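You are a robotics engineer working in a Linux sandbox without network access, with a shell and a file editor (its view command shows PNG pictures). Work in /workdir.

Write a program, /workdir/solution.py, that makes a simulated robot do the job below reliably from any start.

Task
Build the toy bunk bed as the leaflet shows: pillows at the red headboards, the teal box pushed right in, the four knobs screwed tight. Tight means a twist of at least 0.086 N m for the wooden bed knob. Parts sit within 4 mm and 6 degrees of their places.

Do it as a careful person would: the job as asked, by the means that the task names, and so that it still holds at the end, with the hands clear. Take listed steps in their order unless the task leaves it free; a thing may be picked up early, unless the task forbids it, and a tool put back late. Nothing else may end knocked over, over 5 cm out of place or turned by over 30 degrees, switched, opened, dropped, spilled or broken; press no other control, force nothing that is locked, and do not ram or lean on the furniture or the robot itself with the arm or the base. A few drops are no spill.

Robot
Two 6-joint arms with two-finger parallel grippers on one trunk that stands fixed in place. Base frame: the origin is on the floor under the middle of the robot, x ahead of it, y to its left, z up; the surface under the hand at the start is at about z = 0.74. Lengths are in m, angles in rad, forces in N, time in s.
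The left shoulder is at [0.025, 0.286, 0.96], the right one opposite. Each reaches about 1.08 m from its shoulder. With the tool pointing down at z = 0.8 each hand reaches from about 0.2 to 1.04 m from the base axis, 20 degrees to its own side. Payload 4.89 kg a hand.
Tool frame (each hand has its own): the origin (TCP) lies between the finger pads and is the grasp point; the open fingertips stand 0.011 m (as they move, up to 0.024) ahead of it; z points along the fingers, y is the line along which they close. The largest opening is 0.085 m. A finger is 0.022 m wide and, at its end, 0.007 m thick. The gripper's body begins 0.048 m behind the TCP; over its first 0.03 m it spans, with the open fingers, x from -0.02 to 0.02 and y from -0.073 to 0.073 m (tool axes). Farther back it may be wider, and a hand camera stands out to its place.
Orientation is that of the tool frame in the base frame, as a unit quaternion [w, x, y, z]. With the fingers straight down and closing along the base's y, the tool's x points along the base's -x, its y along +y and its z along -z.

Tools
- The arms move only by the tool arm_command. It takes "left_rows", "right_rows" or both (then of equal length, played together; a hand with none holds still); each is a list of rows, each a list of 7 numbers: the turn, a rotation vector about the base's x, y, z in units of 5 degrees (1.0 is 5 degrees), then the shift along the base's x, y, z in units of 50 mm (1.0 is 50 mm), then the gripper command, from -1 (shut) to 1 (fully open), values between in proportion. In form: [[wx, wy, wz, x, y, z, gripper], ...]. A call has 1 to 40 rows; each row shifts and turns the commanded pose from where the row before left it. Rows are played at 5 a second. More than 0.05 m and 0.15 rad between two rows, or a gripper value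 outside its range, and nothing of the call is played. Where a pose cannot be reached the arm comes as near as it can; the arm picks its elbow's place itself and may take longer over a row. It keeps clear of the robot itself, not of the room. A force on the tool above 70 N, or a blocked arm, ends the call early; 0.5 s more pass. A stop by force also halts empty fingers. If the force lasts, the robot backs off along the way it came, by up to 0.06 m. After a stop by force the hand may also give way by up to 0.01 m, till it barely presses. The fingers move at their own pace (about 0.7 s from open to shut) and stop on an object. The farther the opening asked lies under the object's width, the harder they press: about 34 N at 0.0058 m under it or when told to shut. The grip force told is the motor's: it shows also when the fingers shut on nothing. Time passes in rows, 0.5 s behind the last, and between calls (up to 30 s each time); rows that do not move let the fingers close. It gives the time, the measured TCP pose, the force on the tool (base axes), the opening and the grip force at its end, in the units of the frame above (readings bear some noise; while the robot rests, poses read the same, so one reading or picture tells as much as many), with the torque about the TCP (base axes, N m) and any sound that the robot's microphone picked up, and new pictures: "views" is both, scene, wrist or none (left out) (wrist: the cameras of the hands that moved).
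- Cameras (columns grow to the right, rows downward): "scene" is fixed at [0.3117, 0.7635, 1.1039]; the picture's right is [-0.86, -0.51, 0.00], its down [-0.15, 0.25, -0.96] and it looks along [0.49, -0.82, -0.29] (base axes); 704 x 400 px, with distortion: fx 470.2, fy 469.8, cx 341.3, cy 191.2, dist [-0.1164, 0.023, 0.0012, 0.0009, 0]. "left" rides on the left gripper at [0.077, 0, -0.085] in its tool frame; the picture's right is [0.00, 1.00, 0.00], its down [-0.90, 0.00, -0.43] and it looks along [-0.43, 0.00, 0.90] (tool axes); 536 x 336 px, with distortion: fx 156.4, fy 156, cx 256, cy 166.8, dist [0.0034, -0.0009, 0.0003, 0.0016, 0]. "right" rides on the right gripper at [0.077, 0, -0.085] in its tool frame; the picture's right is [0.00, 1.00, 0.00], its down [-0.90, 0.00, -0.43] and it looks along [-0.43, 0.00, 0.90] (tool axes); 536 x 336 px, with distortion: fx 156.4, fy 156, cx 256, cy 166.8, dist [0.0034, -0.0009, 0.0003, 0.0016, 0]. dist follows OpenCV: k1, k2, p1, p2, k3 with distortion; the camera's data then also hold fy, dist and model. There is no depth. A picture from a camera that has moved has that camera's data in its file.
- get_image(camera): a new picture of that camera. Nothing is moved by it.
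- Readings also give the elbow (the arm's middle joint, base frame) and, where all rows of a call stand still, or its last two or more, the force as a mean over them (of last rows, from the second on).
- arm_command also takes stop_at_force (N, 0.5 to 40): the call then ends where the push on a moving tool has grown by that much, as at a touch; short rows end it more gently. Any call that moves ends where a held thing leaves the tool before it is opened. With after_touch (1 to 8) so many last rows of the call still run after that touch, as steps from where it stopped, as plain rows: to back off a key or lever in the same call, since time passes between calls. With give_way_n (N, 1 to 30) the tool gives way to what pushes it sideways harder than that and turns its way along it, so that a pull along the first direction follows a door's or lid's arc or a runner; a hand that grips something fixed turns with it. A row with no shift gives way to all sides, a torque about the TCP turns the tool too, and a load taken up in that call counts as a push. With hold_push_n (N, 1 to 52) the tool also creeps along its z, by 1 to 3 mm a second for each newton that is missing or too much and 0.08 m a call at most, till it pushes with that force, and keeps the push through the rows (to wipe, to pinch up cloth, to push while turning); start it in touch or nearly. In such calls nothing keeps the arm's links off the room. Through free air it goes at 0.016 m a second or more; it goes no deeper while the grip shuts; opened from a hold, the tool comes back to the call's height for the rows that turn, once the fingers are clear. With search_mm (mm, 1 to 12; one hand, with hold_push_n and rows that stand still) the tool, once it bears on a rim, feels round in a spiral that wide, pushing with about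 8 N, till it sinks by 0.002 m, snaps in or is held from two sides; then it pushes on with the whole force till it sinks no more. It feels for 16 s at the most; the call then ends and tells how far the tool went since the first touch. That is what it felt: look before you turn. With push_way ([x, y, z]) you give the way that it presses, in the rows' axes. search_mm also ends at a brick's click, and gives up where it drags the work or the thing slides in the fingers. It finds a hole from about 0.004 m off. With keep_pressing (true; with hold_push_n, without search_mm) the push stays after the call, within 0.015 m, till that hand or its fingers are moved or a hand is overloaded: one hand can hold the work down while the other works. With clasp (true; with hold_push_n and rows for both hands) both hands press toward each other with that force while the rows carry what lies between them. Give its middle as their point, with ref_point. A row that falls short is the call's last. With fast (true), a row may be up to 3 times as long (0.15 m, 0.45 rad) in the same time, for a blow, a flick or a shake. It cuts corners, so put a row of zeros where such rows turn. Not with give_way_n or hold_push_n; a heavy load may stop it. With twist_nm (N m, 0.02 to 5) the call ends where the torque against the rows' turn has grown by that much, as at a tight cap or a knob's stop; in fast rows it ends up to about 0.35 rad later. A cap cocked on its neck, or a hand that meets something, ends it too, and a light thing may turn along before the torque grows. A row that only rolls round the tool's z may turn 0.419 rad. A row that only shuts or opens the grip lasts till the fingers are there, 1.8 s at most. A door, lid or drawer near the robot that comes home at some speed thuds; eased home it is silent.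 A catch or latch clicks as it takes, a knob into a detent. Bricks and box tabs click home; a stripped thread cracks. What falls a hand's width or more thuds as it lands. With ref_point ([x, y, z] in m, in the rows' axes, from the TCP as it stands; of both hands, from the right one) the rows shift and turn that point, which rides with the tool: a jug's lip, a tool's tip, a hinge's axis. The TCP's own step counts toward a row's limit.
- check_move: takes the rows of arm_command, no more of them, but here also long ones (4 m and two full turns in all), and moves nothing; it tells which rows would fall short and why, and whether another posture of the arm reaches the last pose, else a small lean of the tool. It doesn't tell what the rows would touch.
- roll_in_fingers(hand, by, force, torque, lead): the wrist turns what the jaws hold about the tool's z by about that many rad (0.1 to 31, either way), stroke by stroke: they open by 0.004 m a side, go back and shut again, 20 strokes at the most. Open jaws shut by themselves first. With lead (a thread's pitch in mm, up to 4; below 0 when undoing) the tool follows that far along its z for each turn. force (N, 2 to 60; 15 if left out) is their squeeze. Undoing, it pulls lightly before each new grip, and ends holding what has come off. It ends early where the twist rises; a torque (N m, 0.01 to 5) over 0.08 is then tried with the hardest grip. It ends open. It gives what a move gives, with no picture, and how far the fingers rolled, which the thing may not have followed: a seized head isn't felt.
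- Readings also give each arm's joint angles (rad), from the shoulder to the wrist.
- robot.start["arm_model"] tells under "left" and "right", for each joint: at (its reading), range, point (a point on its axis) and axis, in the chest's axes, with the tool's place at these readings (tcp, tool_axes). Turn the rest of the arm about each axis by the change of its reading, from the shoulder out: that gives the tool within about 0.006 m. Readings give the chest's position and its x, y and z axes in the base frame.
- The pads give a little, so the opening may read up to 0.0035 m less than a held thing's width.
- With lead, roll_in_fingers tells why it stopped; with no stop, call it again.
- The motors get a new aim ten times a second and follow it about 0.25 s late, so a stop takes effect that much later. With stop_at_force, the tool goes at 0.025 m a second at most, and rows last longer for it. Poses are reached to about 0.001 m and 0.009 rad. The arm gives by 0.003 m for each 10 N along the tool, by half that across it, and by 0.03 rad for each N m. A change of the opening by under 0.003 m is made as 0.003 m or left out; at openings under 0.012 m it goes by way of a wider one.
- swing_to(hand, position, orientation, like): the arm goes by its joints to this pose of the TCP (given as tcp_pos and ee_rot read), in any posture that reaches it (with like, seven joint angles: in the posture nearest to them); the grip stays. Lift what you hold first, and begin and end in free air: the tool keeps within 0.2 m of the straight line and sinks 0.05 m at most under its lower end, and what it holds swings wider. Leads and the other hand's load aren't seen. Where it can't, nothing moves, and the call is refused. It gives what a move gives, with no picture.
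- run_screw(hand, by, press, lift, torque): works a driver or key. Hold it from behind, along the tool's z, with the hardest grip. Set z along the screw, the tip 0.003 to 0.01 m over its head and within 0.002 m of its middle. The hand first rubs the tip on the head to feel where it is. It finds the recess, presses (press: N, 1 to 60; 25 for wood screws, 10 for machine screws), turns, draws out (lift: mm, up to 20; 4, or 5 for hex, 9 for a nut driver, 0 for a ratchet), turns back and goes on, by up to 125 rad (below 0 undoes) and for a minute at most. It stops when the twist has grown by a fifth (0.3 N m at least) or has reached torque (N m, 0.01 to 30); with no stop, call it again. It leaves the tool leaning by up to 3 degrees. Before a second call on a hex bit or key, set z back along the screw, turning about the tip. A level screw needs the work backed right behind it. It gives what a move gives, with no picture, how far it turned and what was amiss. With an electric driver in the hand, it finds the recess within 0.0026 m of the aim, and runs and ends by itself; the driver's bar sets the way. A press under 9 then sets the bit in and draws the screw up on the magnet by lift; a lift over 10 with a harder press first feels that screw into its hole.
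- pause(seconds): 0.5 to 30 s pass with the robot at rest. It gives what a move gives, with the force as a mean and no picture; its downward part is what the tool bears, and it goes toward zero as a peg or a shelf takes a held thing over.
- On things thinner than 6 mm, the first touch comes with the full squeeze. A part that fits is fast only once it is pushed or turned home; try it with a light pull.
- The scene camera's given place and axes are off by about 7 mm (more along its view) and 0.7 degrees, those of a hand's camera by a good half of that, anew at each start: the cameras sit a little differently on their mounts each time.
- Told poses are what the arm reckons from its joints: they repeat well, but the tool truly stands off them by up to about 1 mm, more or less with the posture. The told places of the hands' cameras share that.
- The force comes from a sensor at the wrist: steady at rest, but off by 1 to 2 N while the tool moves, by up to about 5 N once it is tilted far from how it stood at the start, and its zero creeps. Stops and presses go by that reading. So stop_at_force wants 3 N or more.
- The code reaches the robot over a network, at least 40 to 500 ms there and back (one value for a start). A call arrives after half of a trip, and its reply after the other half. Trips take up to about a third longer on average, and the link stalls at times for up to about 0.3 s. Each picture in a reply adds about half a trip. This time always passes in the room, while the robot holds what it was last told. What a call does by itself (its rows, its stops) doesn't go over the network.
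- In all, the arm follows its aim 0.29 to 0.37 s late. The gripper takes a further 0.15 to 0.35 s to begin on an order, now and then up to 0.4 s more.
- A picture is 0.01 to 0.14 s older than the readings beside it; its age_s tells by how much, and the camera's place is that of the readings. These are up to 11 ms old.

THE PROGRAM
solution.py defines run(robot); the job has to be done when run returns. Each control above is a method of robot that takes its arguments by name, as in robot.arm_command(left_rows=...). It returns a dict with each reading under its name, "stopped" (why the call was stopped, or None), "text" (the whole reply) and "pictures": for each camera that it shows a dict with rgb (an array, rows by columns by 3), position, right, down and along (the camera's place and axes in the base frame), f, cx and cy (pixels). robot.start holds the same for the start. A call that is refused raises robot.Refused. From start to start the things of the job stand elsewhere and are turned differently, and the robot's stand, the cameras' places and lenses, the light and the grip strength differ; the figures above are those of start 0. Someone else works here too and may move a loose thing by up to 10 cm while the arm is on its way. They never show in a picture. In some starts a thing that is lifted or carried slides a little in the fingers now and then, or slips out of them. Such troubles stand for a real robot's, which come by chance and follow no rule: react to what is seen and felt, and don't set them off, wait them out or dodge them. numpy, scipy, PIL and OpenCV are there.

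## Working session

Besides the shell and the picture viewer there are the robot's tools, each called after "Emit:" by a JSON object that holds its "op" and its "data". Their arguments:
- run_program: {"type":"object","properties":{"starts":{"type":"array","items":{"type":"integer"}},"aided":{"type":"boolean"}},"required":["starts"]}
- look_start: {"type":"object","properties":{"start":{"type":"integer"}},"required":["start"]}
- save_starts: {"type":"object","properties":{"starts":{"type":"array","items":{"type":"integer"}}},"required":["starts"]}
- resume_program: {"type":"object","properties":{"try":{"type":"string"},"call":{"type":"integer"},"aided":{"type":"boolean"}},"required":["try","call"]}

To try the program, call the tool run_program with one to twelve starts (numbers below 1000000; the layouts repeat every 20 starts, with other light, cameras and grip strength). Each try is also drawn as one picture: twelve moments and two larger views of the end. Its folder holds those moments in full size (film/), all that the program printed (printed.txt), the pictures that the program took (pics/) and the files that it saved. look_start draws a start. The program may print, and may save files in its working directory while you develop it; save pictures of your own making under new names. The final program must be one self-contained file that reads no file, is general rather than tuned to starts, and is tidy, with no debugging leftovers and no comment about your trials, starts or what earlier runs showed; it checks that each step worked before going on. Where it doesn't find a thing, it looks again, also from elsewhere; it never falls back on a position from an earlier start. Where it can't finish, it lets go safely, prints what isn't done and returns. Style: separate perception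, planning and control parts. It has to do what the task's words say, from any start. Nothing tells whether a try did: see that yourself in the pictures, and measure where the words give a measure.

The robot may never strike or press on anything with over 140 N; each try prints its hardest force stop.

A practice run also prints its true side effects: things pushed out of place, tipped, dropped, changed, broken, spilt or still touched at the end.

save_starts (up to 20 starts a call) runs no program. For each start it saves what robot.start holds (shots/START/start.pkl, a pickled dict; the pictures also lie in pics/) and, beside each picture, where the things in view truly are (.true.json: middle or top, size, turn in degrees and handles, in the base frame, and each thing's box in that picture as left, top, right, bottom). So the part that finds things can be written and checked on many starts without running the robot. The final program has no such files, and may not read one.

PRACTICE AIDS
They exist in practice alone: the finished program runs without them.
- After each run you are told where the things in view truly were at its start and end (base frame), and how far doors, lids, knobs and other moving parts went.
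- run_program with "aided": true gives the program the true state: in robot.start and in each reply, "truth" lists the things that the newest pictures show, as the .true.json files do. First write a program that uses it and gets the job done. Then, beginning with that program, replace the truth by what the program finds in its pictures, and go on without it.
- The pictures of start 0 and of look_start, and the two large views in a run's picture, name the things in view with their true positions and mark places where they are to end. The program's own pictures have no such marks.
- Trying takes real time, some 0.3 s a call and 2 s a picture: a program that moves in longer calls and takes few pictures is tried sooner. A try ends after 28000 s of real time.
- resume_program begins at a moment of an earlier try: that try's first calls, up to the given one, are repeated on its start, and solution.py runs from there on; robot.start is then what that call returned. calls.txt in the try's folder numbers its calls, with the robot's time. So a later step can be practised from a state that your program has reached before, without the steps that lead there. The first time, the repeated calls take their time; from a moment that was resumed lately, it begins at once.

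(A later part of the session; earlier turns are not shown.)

View /workdir/v/a.png

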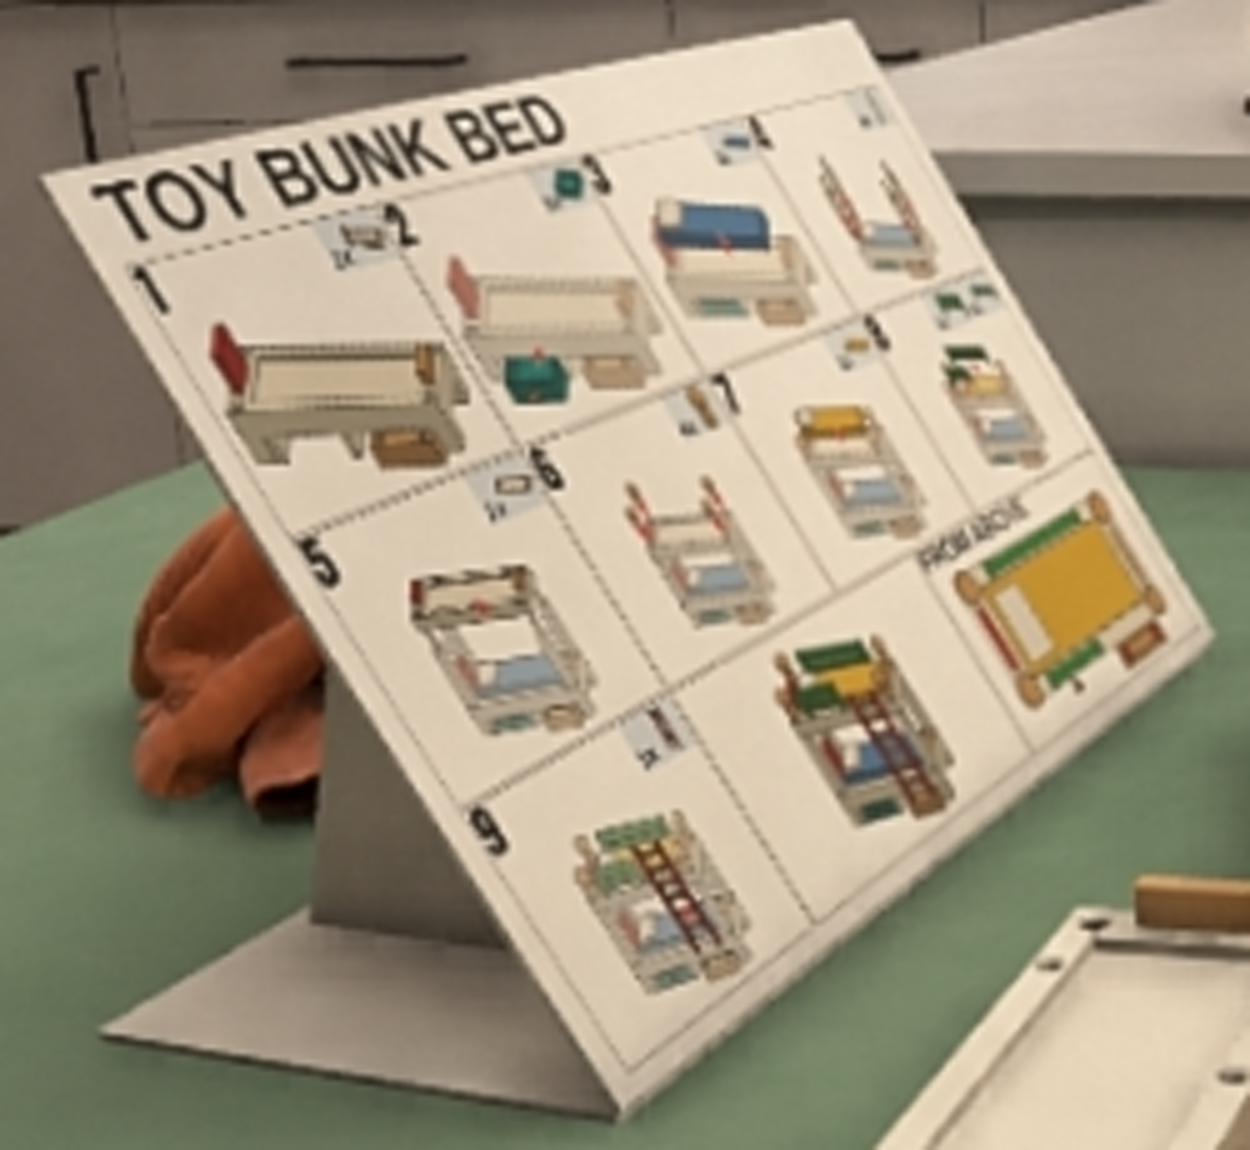

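Emit:
{"op": "run_program", "data": {"starts": [0], "aided": true}}

```text
start 0: the program ran to its end; ended at 3 s after 4 calls; force stops 0; side effects: none; picture: runs/002_start0/film.png
truly, at the start (base frame, m): lower toy bunk middle [0.822, 0.069, 0.779], turned -175.0 degrees; upper toy bunk middle [0.888, 0.291, 0.765], turned -86.0 degrees; blue toy mattress middle [0.665, 0.322, 0.76], turned -90.0 degrees; yellow toy mattress middle [0.787, 0.285, 0.76], turned -86.0 degrees; toy bed post middle [0.935, -0.095, 0.81], turned -99.0 degrees; toy bed post middle [0.927, -0.143, 0.81], turned -99.0 degrees; toy bed post middle [0.92, -0.19, 0.81], turned -99.0 degrees; toy bed post middle [0.912, -0.237, 0.81], turned -99.0 degrees; long guard rail middle [0.855, -0.136, 0.775], turned -99.0 degrees; short guard rail middle [0.805, -0.103, 0.775], turned -99.0 degrees; toy ladder middle [0.845, -0.264, 0.83], turned -99.0 degrees; toy bed box middle [0.754, -0.237, 0.773], turned -99.0 degrees; wooden bed knob middle [0.692, -0.065, 0.782], turned -99.0 degrees; wooden bed knob middle [0.683, -0.124, 0.782], turned -99.0 degrees; wooden bed knob middle [0.674, -0.183, 0.782], turned -99.0 degrees; wooden bed knob middle [0.664, -0.243, 0.782], turned -99.0 degrees
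truly, at the end (base frame, m): lower toy bunk middle [0.822, 0.069, 0.779], turned -175.0 degrees; upper toy bunk middle [0.888, 0.291, 0.765], turned -86.0 degrees; blue toy mattress middle [0.665, 0.322, 0.76], turned -90.0 degrees; yellow toy mattress middle [0.787, 0.285, 0.76], turned -86.0 degrees; toy bed post middle [0.935, -0.095, 0.81], turned -99.0 degrees; toy bed post middle [0.927, -0.143, 0.81], turned -99.0 degrees; toy bed post middle [0.92, -0.19, 0.81], turned -99.0 degrees; toy bed post middle [0.912, -0.237, 0.81], turned -99.0 degrees; long guard rail middle [0.855, -0.136, 0.775], turned -99.0 degrees; short guard rail middle [0.805, -0.103, 0.775], turned -99.0 degrees; toy ladder middle [0.845, -0.264, 0.83], turned -99.0 degrees; toy bed box middle [0.754, -0.237, 0.773], turned -99.0 degrees; wooden bed knob middle [0.692, -0.065, 0.782], turned -99.0 degrees; wooden bed knob middle [0.683, -0.124, 0.782], turned -99.0 degrees; wooden bed knob middle [0.674, -0.183, 0.782], turned -99.0 degrees; wooden bed knob middle [0.664, -0.243, 0.782], turned -99.0 degrees
centre': [0.912, -0.237, 0.81], 'size': [0.016, 0.016, 0.13], 'yaw': -99.0, 'tilt': 0, 'foot_top_z': [0.745, 0.875]}, {'name': 'long guard rail', 'centre': [0.855, -0.136, 0.775], 'size': [0.12, 0.008, 0.047], 'yaw': -99.0, 'tilt': 0, 'foot_top_z': [0.752, 0.799]}, {'name': 'short guard rail', 'centre': [0.805, -0.103, 0.775], 'size': [0.068, 0.008, 0.047], 'yaw': -99.0, 'tilt': 0, 'foot_top_z': [0.752, 0.799]}, {'name': 'toy ladder', 'centre': [0.845, -0.264, 0.83], 'size': [0.048, 0.008, 0.166], 'yaw': -99.0, 'tilt': 0, 'foot_top_z': [0.747, 0.913]}, {'name': 'toy bed box', 'centre': [0.754, -0.237, 0.773], 'size': [0.056, 0.081, 0.02], 'yaw': -99.0, 'tilt': 0, 'foot_top_z': [0.763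, 0.782]}, {'name': 'wooden bed knob', 'centre': [0.692, -0.065, 0.782], 'size': [0.022, 0.022, 0.039], 'yaw': -99.0, 'tilt': 0, 'foot_top_z': [0.763, 0.802]}, {'name': 'wooden bed knob', 'centre': [0.683, -0.124, 0.782], 'size': [0.022, 0.022, 0.039], 'yaw': -99.0, 'tilt': 0, 'foot_top_z': [0.763, 0.802]}, {'name': 'wooden bed knob', 'centre': [0.674, -0.183, 0.782], 'size': [0.022, 0.022, 0.039], 'yaw': -99.0, 'tilt': 0, 'foot_top_z': [0.763, 0.802]}, {'name': 'wooden bed knob', 'centre': [0.664, -0.243, 0.782], 'size': [0.022, 0.022, 0.039], 'yaw': -99.0, 'tilt': 0, 'foot_top_z': [0.763, 0.802]}], 'pictures': {}}
clock: 2.8
left_tcp_pos: [0.5681, 0.1575, 1.0914]
left_ee_rot: [0.0, 0.0, 1.0, 0.0]
left_force: [-0.1, 0.1, 0.4]
left_mean force: [0.01, -0.09, 0.6]
left_wrist_torque: [-0.01, 0.0, 0.0]
left_opening: 0.0853
left_grasp_force: 0.2
left_joint angles: [0.241, 0.157, 0.0, 1.531, 1.688, 1.571, 0.241]
left_elbow: [0.123, 0.397, 1.3798]
right_tcp_pos: [0.5951, -0.3354, 1.0495]
right_ee_rot: [0.001, 0.001, 1.0, 0.0]
right_force: [0.2, 0.2, 0.0]
right_mean force: [-0.16, 0.0, -0.1]
right_wrist_torque: [-0.03, 0.01, 0.0]
right_opening: 0.0853
right_grasp_force: 0.0
right_joint angles: [-0.093, 0.103, 0.0, 1.703, 1.806, 1.571, -0.093]
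right_elbow: [0.104, -0.4171, 1.383]
chest position: [0.0001, 0.0, 0.9599]
chest axes: [[1.0, 0.0, 0.0], [0.0, 1.0, 0.0], [0.0, 0.0, 1.0]]
dict_keys(['stopped', 'text', 'clock', 'left_tcp_pos', 'left_ee_rot', 'left_force', 'left_mean force', 'left_wrist_torque', 'left_opening', 'left_grasp_force', 'left_joint angles', 'left_elbow', 'right_tcp_pos', 'right_ee_rot', 'right_force', 'right_mean force', 'right_wrist_torque', 'right_opening', 'right_grasp_force', 'right_joint angles', 'right_elbow', 'chest position', 'chest axes', 'truth', 'pictures'])
```

```bash
cd /workdir; ls -R runs | head -50; cat runs/002_start0/calls.txt; grep -v "^left_\|^right_\|^chest" runs/002_start0/printed.txt | cut -c1-700
```

```text
runs:
002_start0

runs/002_start0:
calls.txt
film
film.png
pics
printed.txt
solution.py

runs/002_start0/film:
00_0s.png
01_0s.png
02_0s.png
03_0s.png
04_0s.png
05_0s.png
06_3s.png
07_3s.png
08_3s.png
09_3s.png
10_3s.png
11_3s.png

runs/002_start0/pics:
000_left.json
000_left.png
000_right.json
000_right.png
000_scene.json
000_scene.png
001_left.json
001_left.png
002_left.json
002_left.png
1 1.3 s arm_command
2 1.5 s get_image
3 1.7 s check_move
4 2.8 s pause
/workdir/runs/002_start0 3.13.15 (main, Aug  5 2026, 12:25:43) [GCC 15.3.0]
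['Refused', 'start']
[{'name': 'lower toy bunk', 'centre': [0.822, 0.069, 0.779], 'size': [0.19, 0.103, 0.078], 'yaw': -175.0, 'tilt': 0, 'foot_top_z': [0.74, 0.818]}, {'name': 'upper toy bunk', 'centre': [0.888, 0.291, 0.765], 'size': [0.19, 0.086, 0.033], 'yaw': -86.0, 'tilt': 0, 'foot_top_z': [0.749, 0.782]}, {'name': 'blue toy mattress', 'centre': [0.665, 0.322, 0.76], 'size': [0.149, 0.059, 0.023], 'yaw': -90.0, 'tilt': 0, 'foot_top_z': [0.749, 0.772]}, {'name': 'yellow toy mattress', 'centre': [0.787, 0.285, 0.76], 'size': [0.149, 0.059, 0.023], 'yaw': -86.0, 'tilt': 0, 'foot_top_z': [0.749, 0.772]}, {'name': 'toy bed post', 'centre': [0.935, -0.095, 0.81], 'size': [0.016, 0.016, 0.13], 'yaw': -99.0, 'tilt
clock: 1.3
left joints allow a turn about the tool's z of: [3.142, -2.793]
dict_keys(['stopped', 'text', 'clock', 'left_tcp_pos', 'left_ee_rot', 'left_force', 'left_wrist_torque', 'left_opening', 'left_grasp_force', 'left_joint angles', 'left_elbow', 'right_tcp_pos', 'right_ee_rot', 'right_force', 'right_wrist_torque', 'right_opening', 'right_grasp_force', 'right_joint angles', 'right_elbow', "left joints allow a turn about the tool's z of", 'chest position', 'chest axes', 'truth', 'pictures'])
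taken
dict_keys(['stopped', 'text', 'taken', 'truth', 'pictures'])
{'stopped': None, 'text': 'left hand would fall short: row 2 (row 2: joint 3 at its end (1 is at the shoulder); short by 0.361 m and 0.0 rad; no clear posture reaches the last pose from here)', 'left hand would fall short': 'row 2 (row 2: joint 3 at its end (1 is at the shoulder); short by 0.361 m and 0.0 rad; no clear posture reaches the last pose from here)', 'truth': [{'name': 'lower toy bunk', 'centre': [0.822, 0.069, 0.779], 'size': [0.19, 0.103, 0.078], 'yaw': -175.0, 'tilt': 0, 'foot_top_z': [0.74, 0.818]}, {'name': 'upper toy bunk', 'centre': [0.888, 0.291, 0.765], 'size': [0.19, 0.086, 0.033], 'yaw': -86.0, 'tilt': 0, 'foot_top_z': [0.749, 0.782]}, {'name': 'blue toy mattress', 'cen
clock: 2.8
dict_keys(['stopped', 'text', 'clock', 'left_tcp_pos', 'left_ee_rot', 'left_force', 'left_mean force', 'left_wrist_torque', 'left_opening', 'left_grasp_force', 'left_joint angles', 'left_elbow', 'right_tcp_pos', 'right_ee_rot', 'right_force', 'right_mean force', 'right_wrist_torque', 'right_opening', 'right_grasp_force', 'right_joint angles', 'right_elbow', 'chest position', 'chest axes', 'truth', 'pictures'])
```

View /workdir/runs/002_start0/film.png

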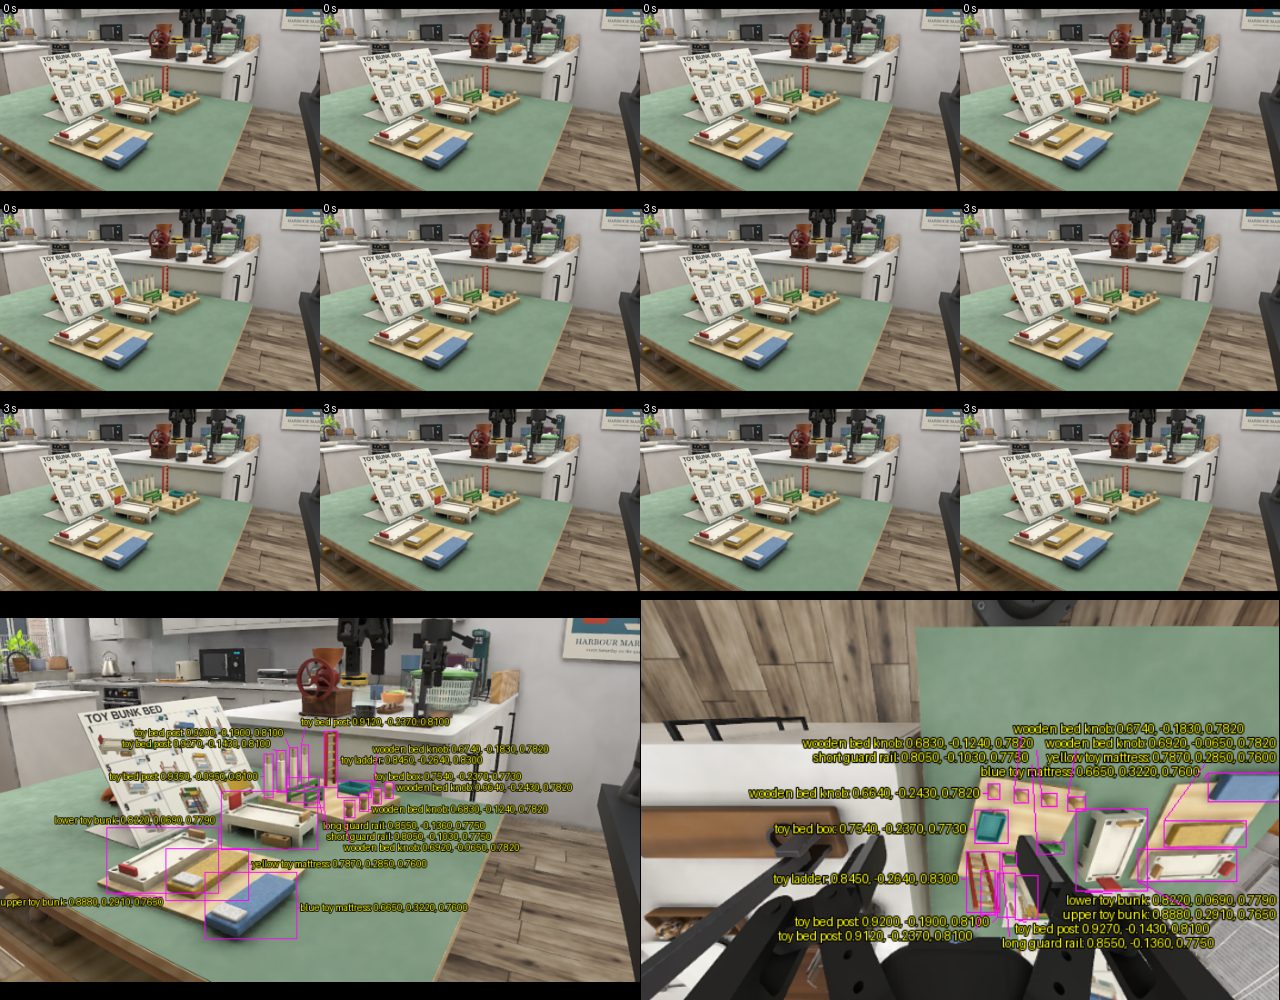

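```bash
cd /workdir; mkdir -p dev; cat > dev/xl.py <<'EOF'
import numpy as np, cv2, pickle
from scipy.spatial.transform import Rotation as Rot
def quat2R(q): return Rot.from_quat([q[1],q[2],q[3],q[0]]).as_matrix()
def Rz(a): return Rot.from_euler('z',a,degrees=True).as_matrix()
def Ry(a): return Rot.from_euler('y',a,degrees=True).as_matrix()
def Rx(a): return Rot.from_euler('x',a,degrees=True).as_matrix()
DOWN=np.diag([-1.,1,-1])
def tool(yaw,pitch=0):
    "yaw: heading the camera looks along; pitch>0 tips the fingers toward the heading"
    return Rz(yaw)@Ry(-pitch)@DOWN
class X:
    def __init__(s,robot):
        s.r=robot; s.st=robot.start; s.g={h:min(1,robot.start[h+'_opening']/0.0425-1) for h in('left','right')}; s.log=[]
    def pose(s,h): return np.array(s.st[h+'_tcp_pos']),quat2R(s.st[h+'_ee_rot'])
    def cmd(s,h,rows,**k):
        s.st=s.r.arm_command(**{h+'_rows':[[float(x) for x in r] for r in rows]},**k)
        if s.st['stopped']: print('  stopped:',s.st['stopped'])
        return s.st
    def go(s,h,p=None,R=None,step=0.04,rstep=0.13,**k):
        p0,R0=s.pose(h)
        p=p0 if p is None else np.array(p,float); R=R0 if R is None else R
        w=Rot.from_matrix(R@R0.T).as_rotvec(); d=p-p0
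        n=int(max(1,np.ceil(np.linalg.norm(d)/step),np.ceil(np.linalg.norm(w)/rstep)))
        rows=[list(np.degrees(w)/5/n)+list(d/0.05/n)+[s.g[h]]]*n
        for i in range(0,n,40):
            s.cmd(h,rows[i:i+40],**k)
            if s.st['stopped']: break
        return s.st
    def grip(s,h,w):
        s.g[h]=float(np.clip(w/0.0425-1,-1,1)); return s.cmd(h,[[0]*6+[s.g[h]]])
    def show(s,h,t=''):
        p,R=s.pose(h); print(t,s.st['clock'],p,np.round(Rot.from_matrix(R@DOWN.T).as_euler('ZYX',degrees=True),2),'F',s.st[h+'_force'],'T',s.st[h+'_wrist_torque'],'o',s.st[h+'_opening'],s.st[h+'_grasp_force'],'q',s.st[h+'_joint angles'],{k:v for k,v in s.st.items() if not k.startswith(('left','right','chest')) and k not in('text','truth','pictures','clock') and v is not None})
    def pic(s,h,name):
        s.st=s.r.pause(seconds=0.5)
        r=s.r.get_image(camera=h); P=r['pictures'][h]
        s.log.append(dict(name=name,hand=h,pic=P,truth=r.get('truth'),st={k:v for k,v in s.st.items() if k not in('pictures','text')}))
        pickle.dump(s.log,open('log.pkl','wb'))
        cv2.imwrite(f'x_{name}.png',P['rgb'][...,::-1]); return r
    def things(s,name): return [t for t in s.r.start['truth'] if name in t['name']]
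EOF
cat > solution.py <<'EOF'
import sys; sys.path.insert(0,'/workdir/dev')
from xl import *
def run(robot):
    x=X(robot)
    lb=x.things('lower')[0]; c=np.array(lb['centre']); yaw=lb['yaw']
    h='left'
    x.go('right',[0.45,-0.35,1.1],tool(0))
    x.go(h,[c[0],c[1],1.0],tool(0)); x.show(h); x.pic(h,'top')
    for k,(dy,z,dx) in enumerate([(0.08,1.0,0.22),(0.0,1.0,0.22),(-0.06,1.0,0.22),(0.08,0.94,0.18),(0.0,0.94,0.18)]):
        x.go(h,[c[0]+dx,c[1]+dy,z],tool(0,35)); x.show(h); x.pic(h,f'leaf{k}')
    x.go(h,[c[0],c[1],0.97],tool(0))
    for k,a in enumerate([90,180,90,0,-90]):
        x.go(h,[c[0],c[1],0.86],tool(yaw+a)); x.show(h); x.pic(h,f'low{k}')
    x.go(h,[c[0],c[1],0.95],tool(-60))
    ub=x.things('upper')[0]; c=np.array(ub['centre']); yaw=ub['yaw']
    x.go(h,[c[0],c[1],0.95],tool(yaw+90))
    x.go(h,[c[0]+0.04,c[1],0.81],tool(yaw+90)); x.pic(h,'up0')
    x.go(h,[c[0]-0.06,c[1],0.81],tool(yaw+90)); x.pic(h,'up1')
    x.go(h,[c[0]-0.06,c[1],1.05],tool(yaw+90))
    h='right'
    b=x.things('box')[0]; c=np.array(b['centre']); yaw=b['yaw']
    x.go(h,[c[0],c[1]+0.07,0.97],tool(yaw+90)); x.pic(h,'rack0')
    x.go(h,[c[0]-0.02,c[1]+0.07,0.84],tool(yaw+90)); x.pic(h,'rack1')
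    x.go(h,[c[0]-0.0,c[1]+0.0,0.83],tool(yaw+90)); x.pic(h,'rack2')
    x.go(h,[c[0]+0.06,c[1]+0.13,0.84],tool(yaw+90)); x.pic(h,'rack3')
    x.go(h,[c[0]+0.06,c[1]+0.13,0.94],tool(yaw+90))
    x.go(h,[c[0]+0.2,c[1]+0.13,0.94],tool(yaw+90,30)); x.pic(h,'rack4')
    x.go(h,[c[0]+0.1,c[1]+0.13,0.96],tool(yaw+90,30))
    x.go(h,[c[0]+0.1,c[1]+0.0,0.96],tool(yaw+90,30)); x.pic(h,'rack5')
EOF
```

```text
(no output)
```

Emit:
{"op": "run_program", "data": {"starts": [8], "aided": true}}

```text
start 8: the program ran to its end; ended at 82 s after 64 calls; force stops 0; side effects: none; picture: runs/003_start8/film.png
truly, at the start (base frame, m): lower toy bunk middle [0.575, -0.025, 0.779], turned -62.0 degrees; upper toy bunk middle [0.679, 0.27, 0.765], turned -83.0 degrees; blue toy mattress middle [0.444, 0.167, 0.759], turned 150.0 degrees; yellow toy mattress middle [0.579, 0.258, 0.76], turned -83.0 degrees; toy bed post middle [0.712, -0.178, 0.81], turned -87.0 degrees; toy bed post middle [0.714, -0.226, 0.81], turned -87.0 degrees; toy bed post middle [0.717, -0.274, 0.81], turned -87.0 degrees; toy bed post middle [0.719, -0.322, 0.81], turned -87.0 degrees; long guard rail middle [0.643, -0.234, 0.775], turned -87.0 degrees; short guard rail middle [0.586, -0.212, 0.775], turned -87.0 degrees; toy ladder middle [0.659, -0.362, 0.83], turned -87.0 degrees; toy bed box middle [0.564, -0.353, 0.773], turned -87.0 degrees; wooden bed knob middle [0.469, -0.197, 0.782], turned -87.0 degrees; wooden bed knob middle [0.471, -0.257, 0.782], turned -87.0 degrees; wooden bed knob middle [0.474, -0.317, 0.782], turned -87.0 degrees; wooden bed knob middle [0.477, -0.377, 0.782], turned -87.0 degrees
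truly, at the end (base frame, m): lower toy bunk middle [0.575, -0.025, 0.779], turned -62.0 degrees; upper toy bunk middle [0.679, 0.27, 0.765], turned -83.0 degrees; blue toy mattress middle [0.444, 0.167, 0.759], turned 150.0 degrees; yellow toy mattress middle [0.579, 0.258, 0.76], turned -83.0 degrees; toy bed post middle [0.712, -0.178, 0.81], turned -87.0 degrees; toy bed post middle [0.714, -0.226, 0.81], turned -87.0 degrees; toy bed post middle [0.717, -0.274, 0.81], turned -87.0 degrees; toy bed post middle [0.719, -0.322, 0.81], turned -87.0 degrees; long guard rail middle [0.643, -0.234, 0.775], turned -87.0 degrees; short guard rail middle [0.586, -0.212, 0.775], turned -87.0 degrees; toy ladder middle [0.659, -0.362, 0.83], turned -87.0 degrees; toy bed box middle [0.564, -0.353, 0.773], turned -87.0 degrees; wooden bed knob middle [0.469, -0.197, 0.782], turned -87.0 degrees; wooden bed knob middle [0.471, -0.257, 0.782], turned -87.0 degrees; wooden bed knob middle [0.474, -0.317, 0.782], turned -87.0 degrees; wooden bed knob middle [0.477, -0.377, 0.782], turned -87.0 degrees
 3.1 [ 0.5744 -0.0246  1.0005] [-0.11  0.    0.11] F [0.2, 0.2, -0.2] T [-0.02, 0.03, 0.0] o 0.0851 0.1 q [0.515, 0.457, 0.0, 1.368, 1.824, 1.573, 0.513] {}
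 6.7 [0.7946 0.0544 1.0009] [ -0.13 -34.55   0.04] F [1.4, -0.2, -0.2] T [0.04, 0.15, 0.01] o 0.0851 0.1 q [0.356, 0.618, 0.0, 1.377, 2.567, 1.772, 0.295] {}
 9.3 [ 0.7955 -0.025   0.9995] [  0.08 -35.17  -0.27] F [1.8, 0.4, -0.5] T [-0.01, 0.18, -0.03] o 0.0851 0.2 q [0.459, 0.717, 0.0, 1.21, 2.492, 1.827, 0.386] {}
 12.9 [ 0.7952 -0.0843  1.    ] [  0.14 -35.17   0.32] F [1.9, -0.1, -0.3] T [0.04, 0.21, 0.01] o 0.0851 0.0 q [0.532, 0.808, 0.0, 1.038, 2.389, 1.873, 0.452] {}
 16.9 [0.7557 0.0535 0.9396] [  0.13 -34.8   -0.4 ] F [1.7, -0.3, -0.1] T [0.06, 0.21, 0.0] o 0.0851 0.1 q [0.377, 0.618, 0.0, 1.557, 2.751, 1.777, 0.316] {}
 20.4 [ 0.7537 -0.0246  0.9398] [ -0.31 -35.06   0.22] F [1.5, 0.2, -0.2] T [0.02, 0.18, -0.03] o 0.0851 0.1 q [0.487, 0.705, 0.0, 1.398, 2.658, 1.845, 0.405] {}
 25.4 [ 0.5753 -0.0254  0.8592] [28.24  0.22  0.06] F [-0.1, -0.1, 0.3] T [0.02, -0.04, -0.01] o 0.0851 0.0 q [0.513, 0.593, 0.0, 1.545, 2.136, 1.567, 1.005] {}
 30.3 [ 0.5749 -0.0249  0.8593] [ 1.1815e+02 -1.0000e-01  6.0000e-02] F [-0.5, 0.4, -0.7] T [-0.05, -0.07, 0.0] o 0.0851 0.0 q [0.515, 0.592, 0.0, 1.548, 2.138, 1.569, 2.576] {}
 35.2 [ 0.5748 -0.025   0.8596] [28.13 -0.11 -0.03] F [0.7, 0.2, -0.1] T [-0.04, 0.1, 0.01] o 0.0851 0.0 q [0.515, 0.592, 0.0, 1.548, 2.14, 1.573, 1.005] {}
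 40.1 [ 0.5748 -0.0251  0.8597] [-6.226e+01 -1.000e-01  6.000e-02] F [0.3, -0.3, 0.0] T [0.04, 0.03, 0.02] o 0.0851 0.1 q [0.515, 0.59, 0.0, 1.55, 2.142, 1.569, -0.572] {}
 45.0 [ 0.5754 -0.0251  0.8597] [-1.5223e+02 -8.0000e-02 -1.4000e-01] F [-0.1, -0.2, -0.4] T [0.02, -0.02, 0.0] o 0.0851 0.1 q [0.515, 0.593, 0.0, 1.545, 2.135, 1.571, -2.143] {}
```

```bash
cd /workdir; cat > dev/mont.py <<'EOF'
import sys,cv2,numpy as np,os
# usage: mont.py out cols scale [crop=x0,y0,x1,y1] files...
out,cols,sc=sys.argv[1],int(sys.argv[2]),float(sys.argv[3]); fs=sys.argv[4:]; crop=None
if fs[0].startswith('crop='): crop=list(map(int,fs.pop(0)[5:].split(',')))
ims=[]
for f in fs:
    m=cv2.imread(f)
    if crop: m=m[crop[1]:crop[3],crop[0]:crop[2]]
    m=cv2.resize(m,None,fx=sc,fy=sc,interpolation=cv2.INTER_CUBIC if sc>1 else cv2.INTER_AREA)
    t=os.path.basename(f)[:-4]
    if len(set(map(os.path.dirname,fs)))>1: t=[p for p in f.split('/') if 'start' in p or p.isdigit()][0]+' '+t
    cv2.putText(m,t,(4,14),0,0.45,(0,0,255),1); ims.append(m)
H=max(m.shape[0] for m in ims); W=max(m.shape[1] for m in ims)
ims=[cv2.copyMakeBorder(m,0,H-m.shape[0],0,W-m.shape[1],0) for m in ims]
while len(ims)%cols: ims.append(np.zeros_like(ims[0]))
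cv2.imwrite(out,np.vstack([np.hstack(ims[i:i+cols]) for i in range(0,len(ims),cols)]))
EOF
cd runs/003_start8; python3 ../../dev/mont.py ../../v/a.png 2 2 crop=100,0,440,260 x_leaf{0,1,3,4}.png;  python3 ../../dev/mont.py ../../v/b.png 2 2.3 crop=100,20,420,300 x_low{0,1,3,4}.png
```

```text
(no output)
```

View /workdir/v/a.png

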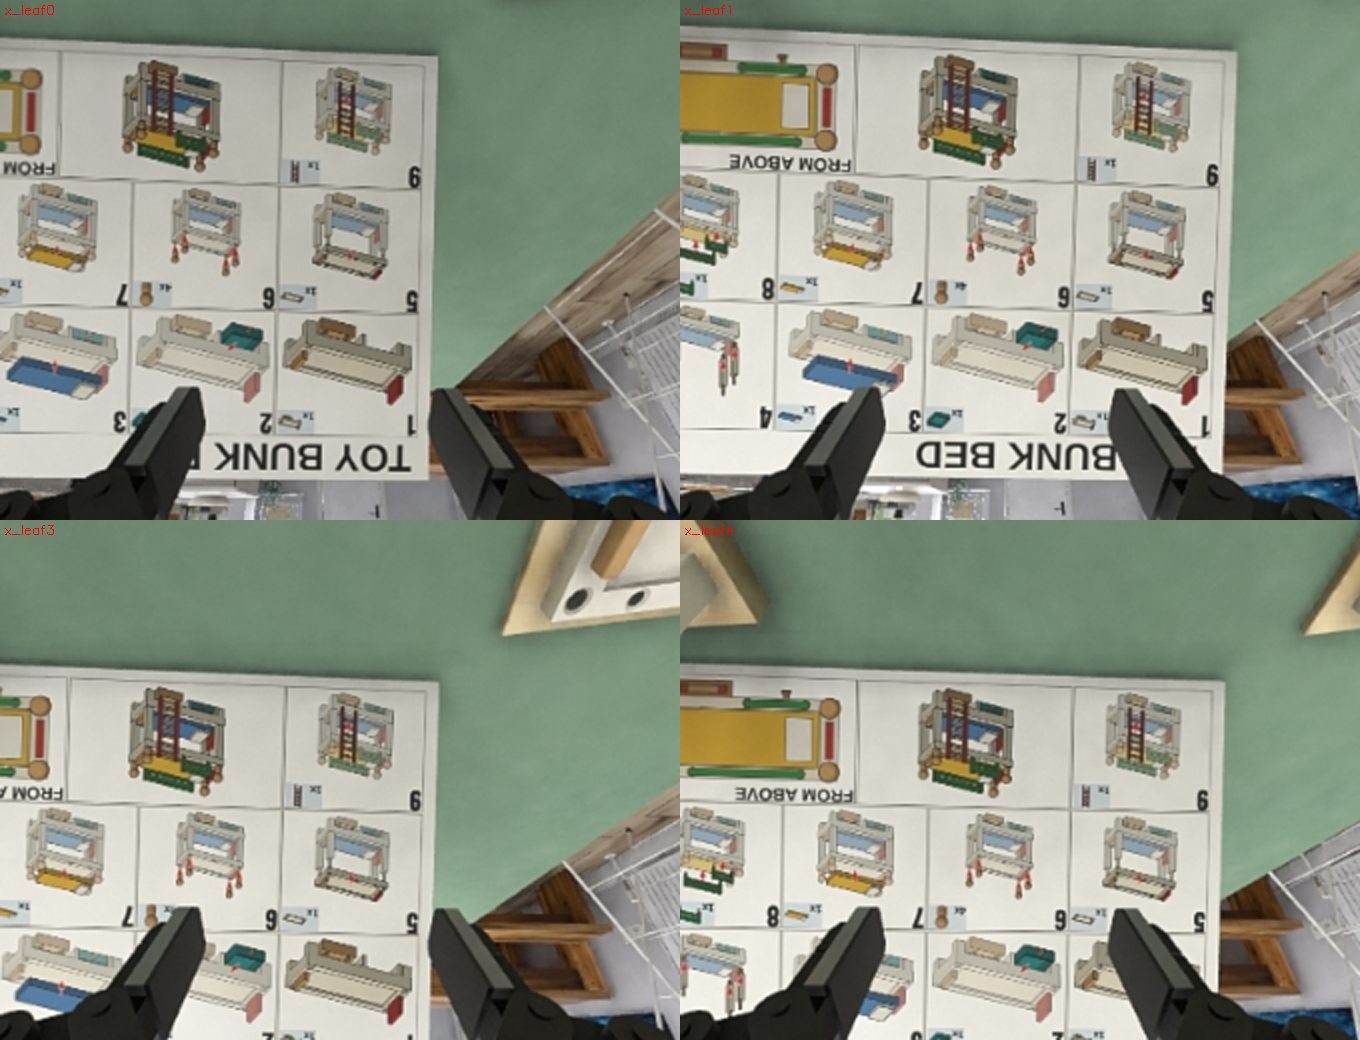

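View /workdir/v/b.png

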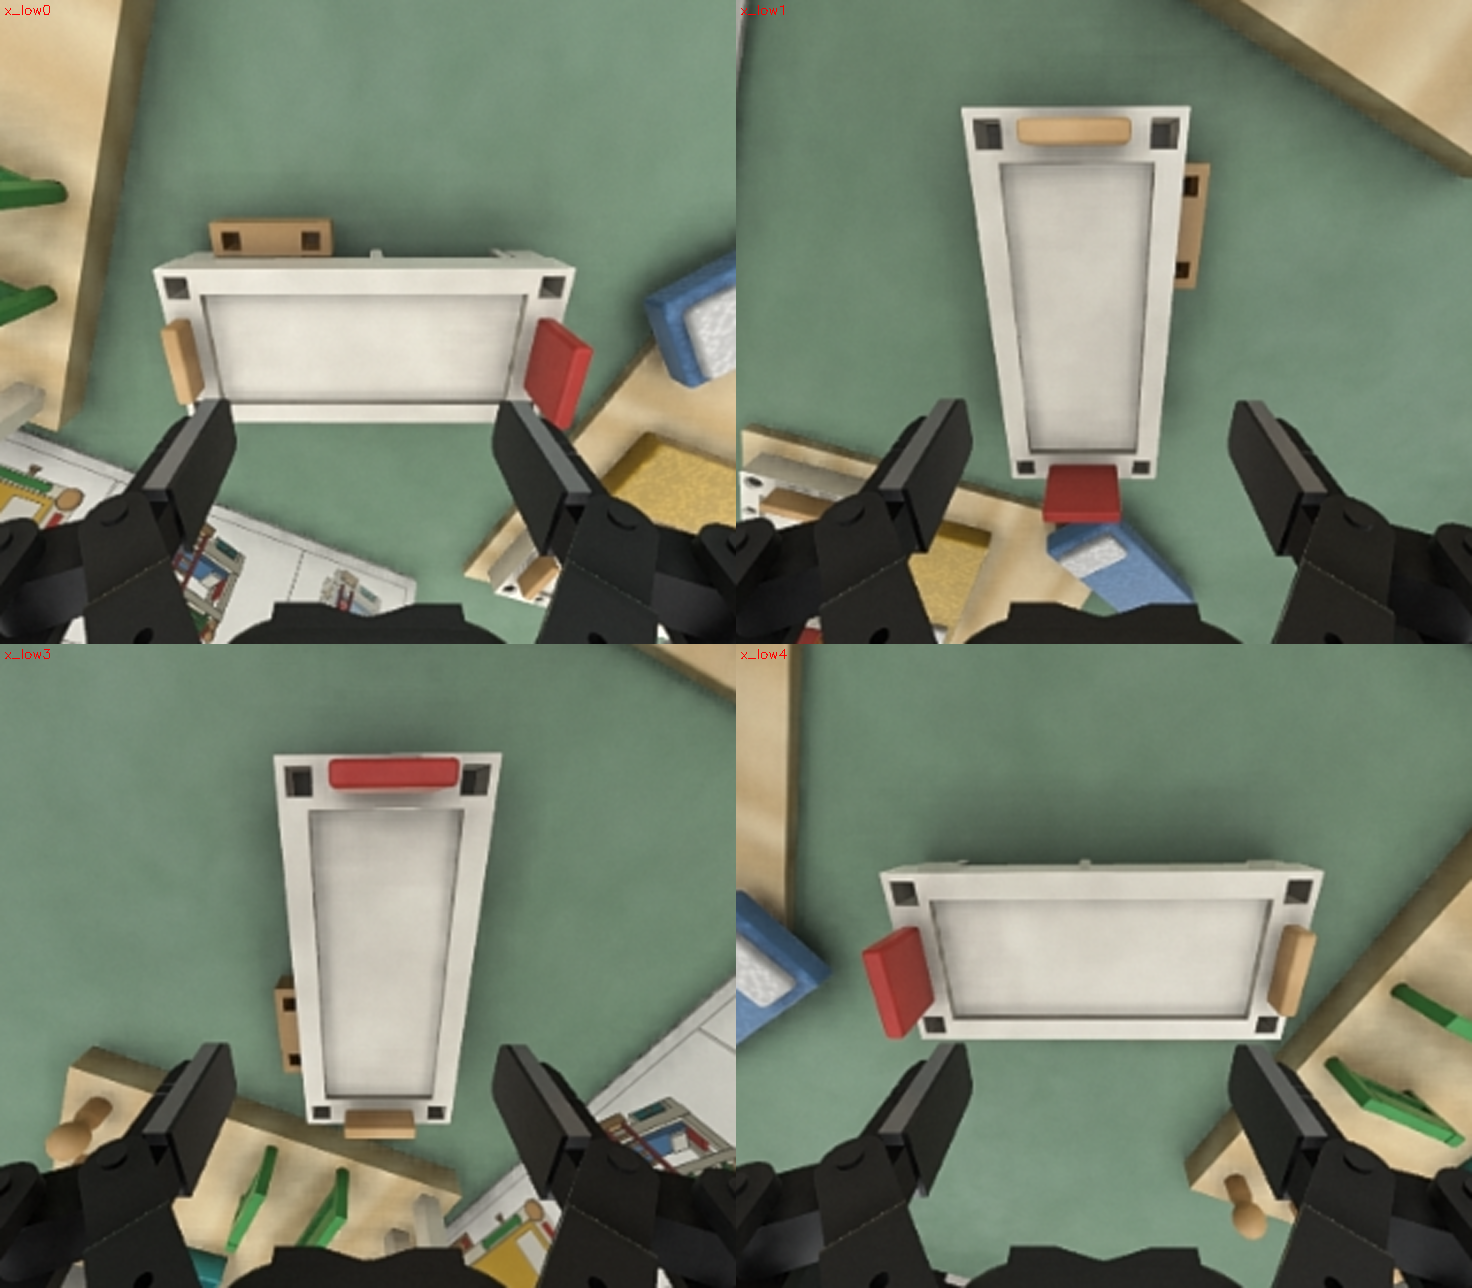

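```bash
cd /workdir/runs/003_start8; python3 ../../dev/mont.py ../../v/a.png 2 1.9 crop=60,0,460,280 x_up0.png x_up1.png x_rack0.png x_rack1.png;  python3 ../../dev/mont.py ../../v/b.png 2 1.9 crop=60,0,460,280 x_rack{2,3,4,5}.png
```

```text
(no output)
```

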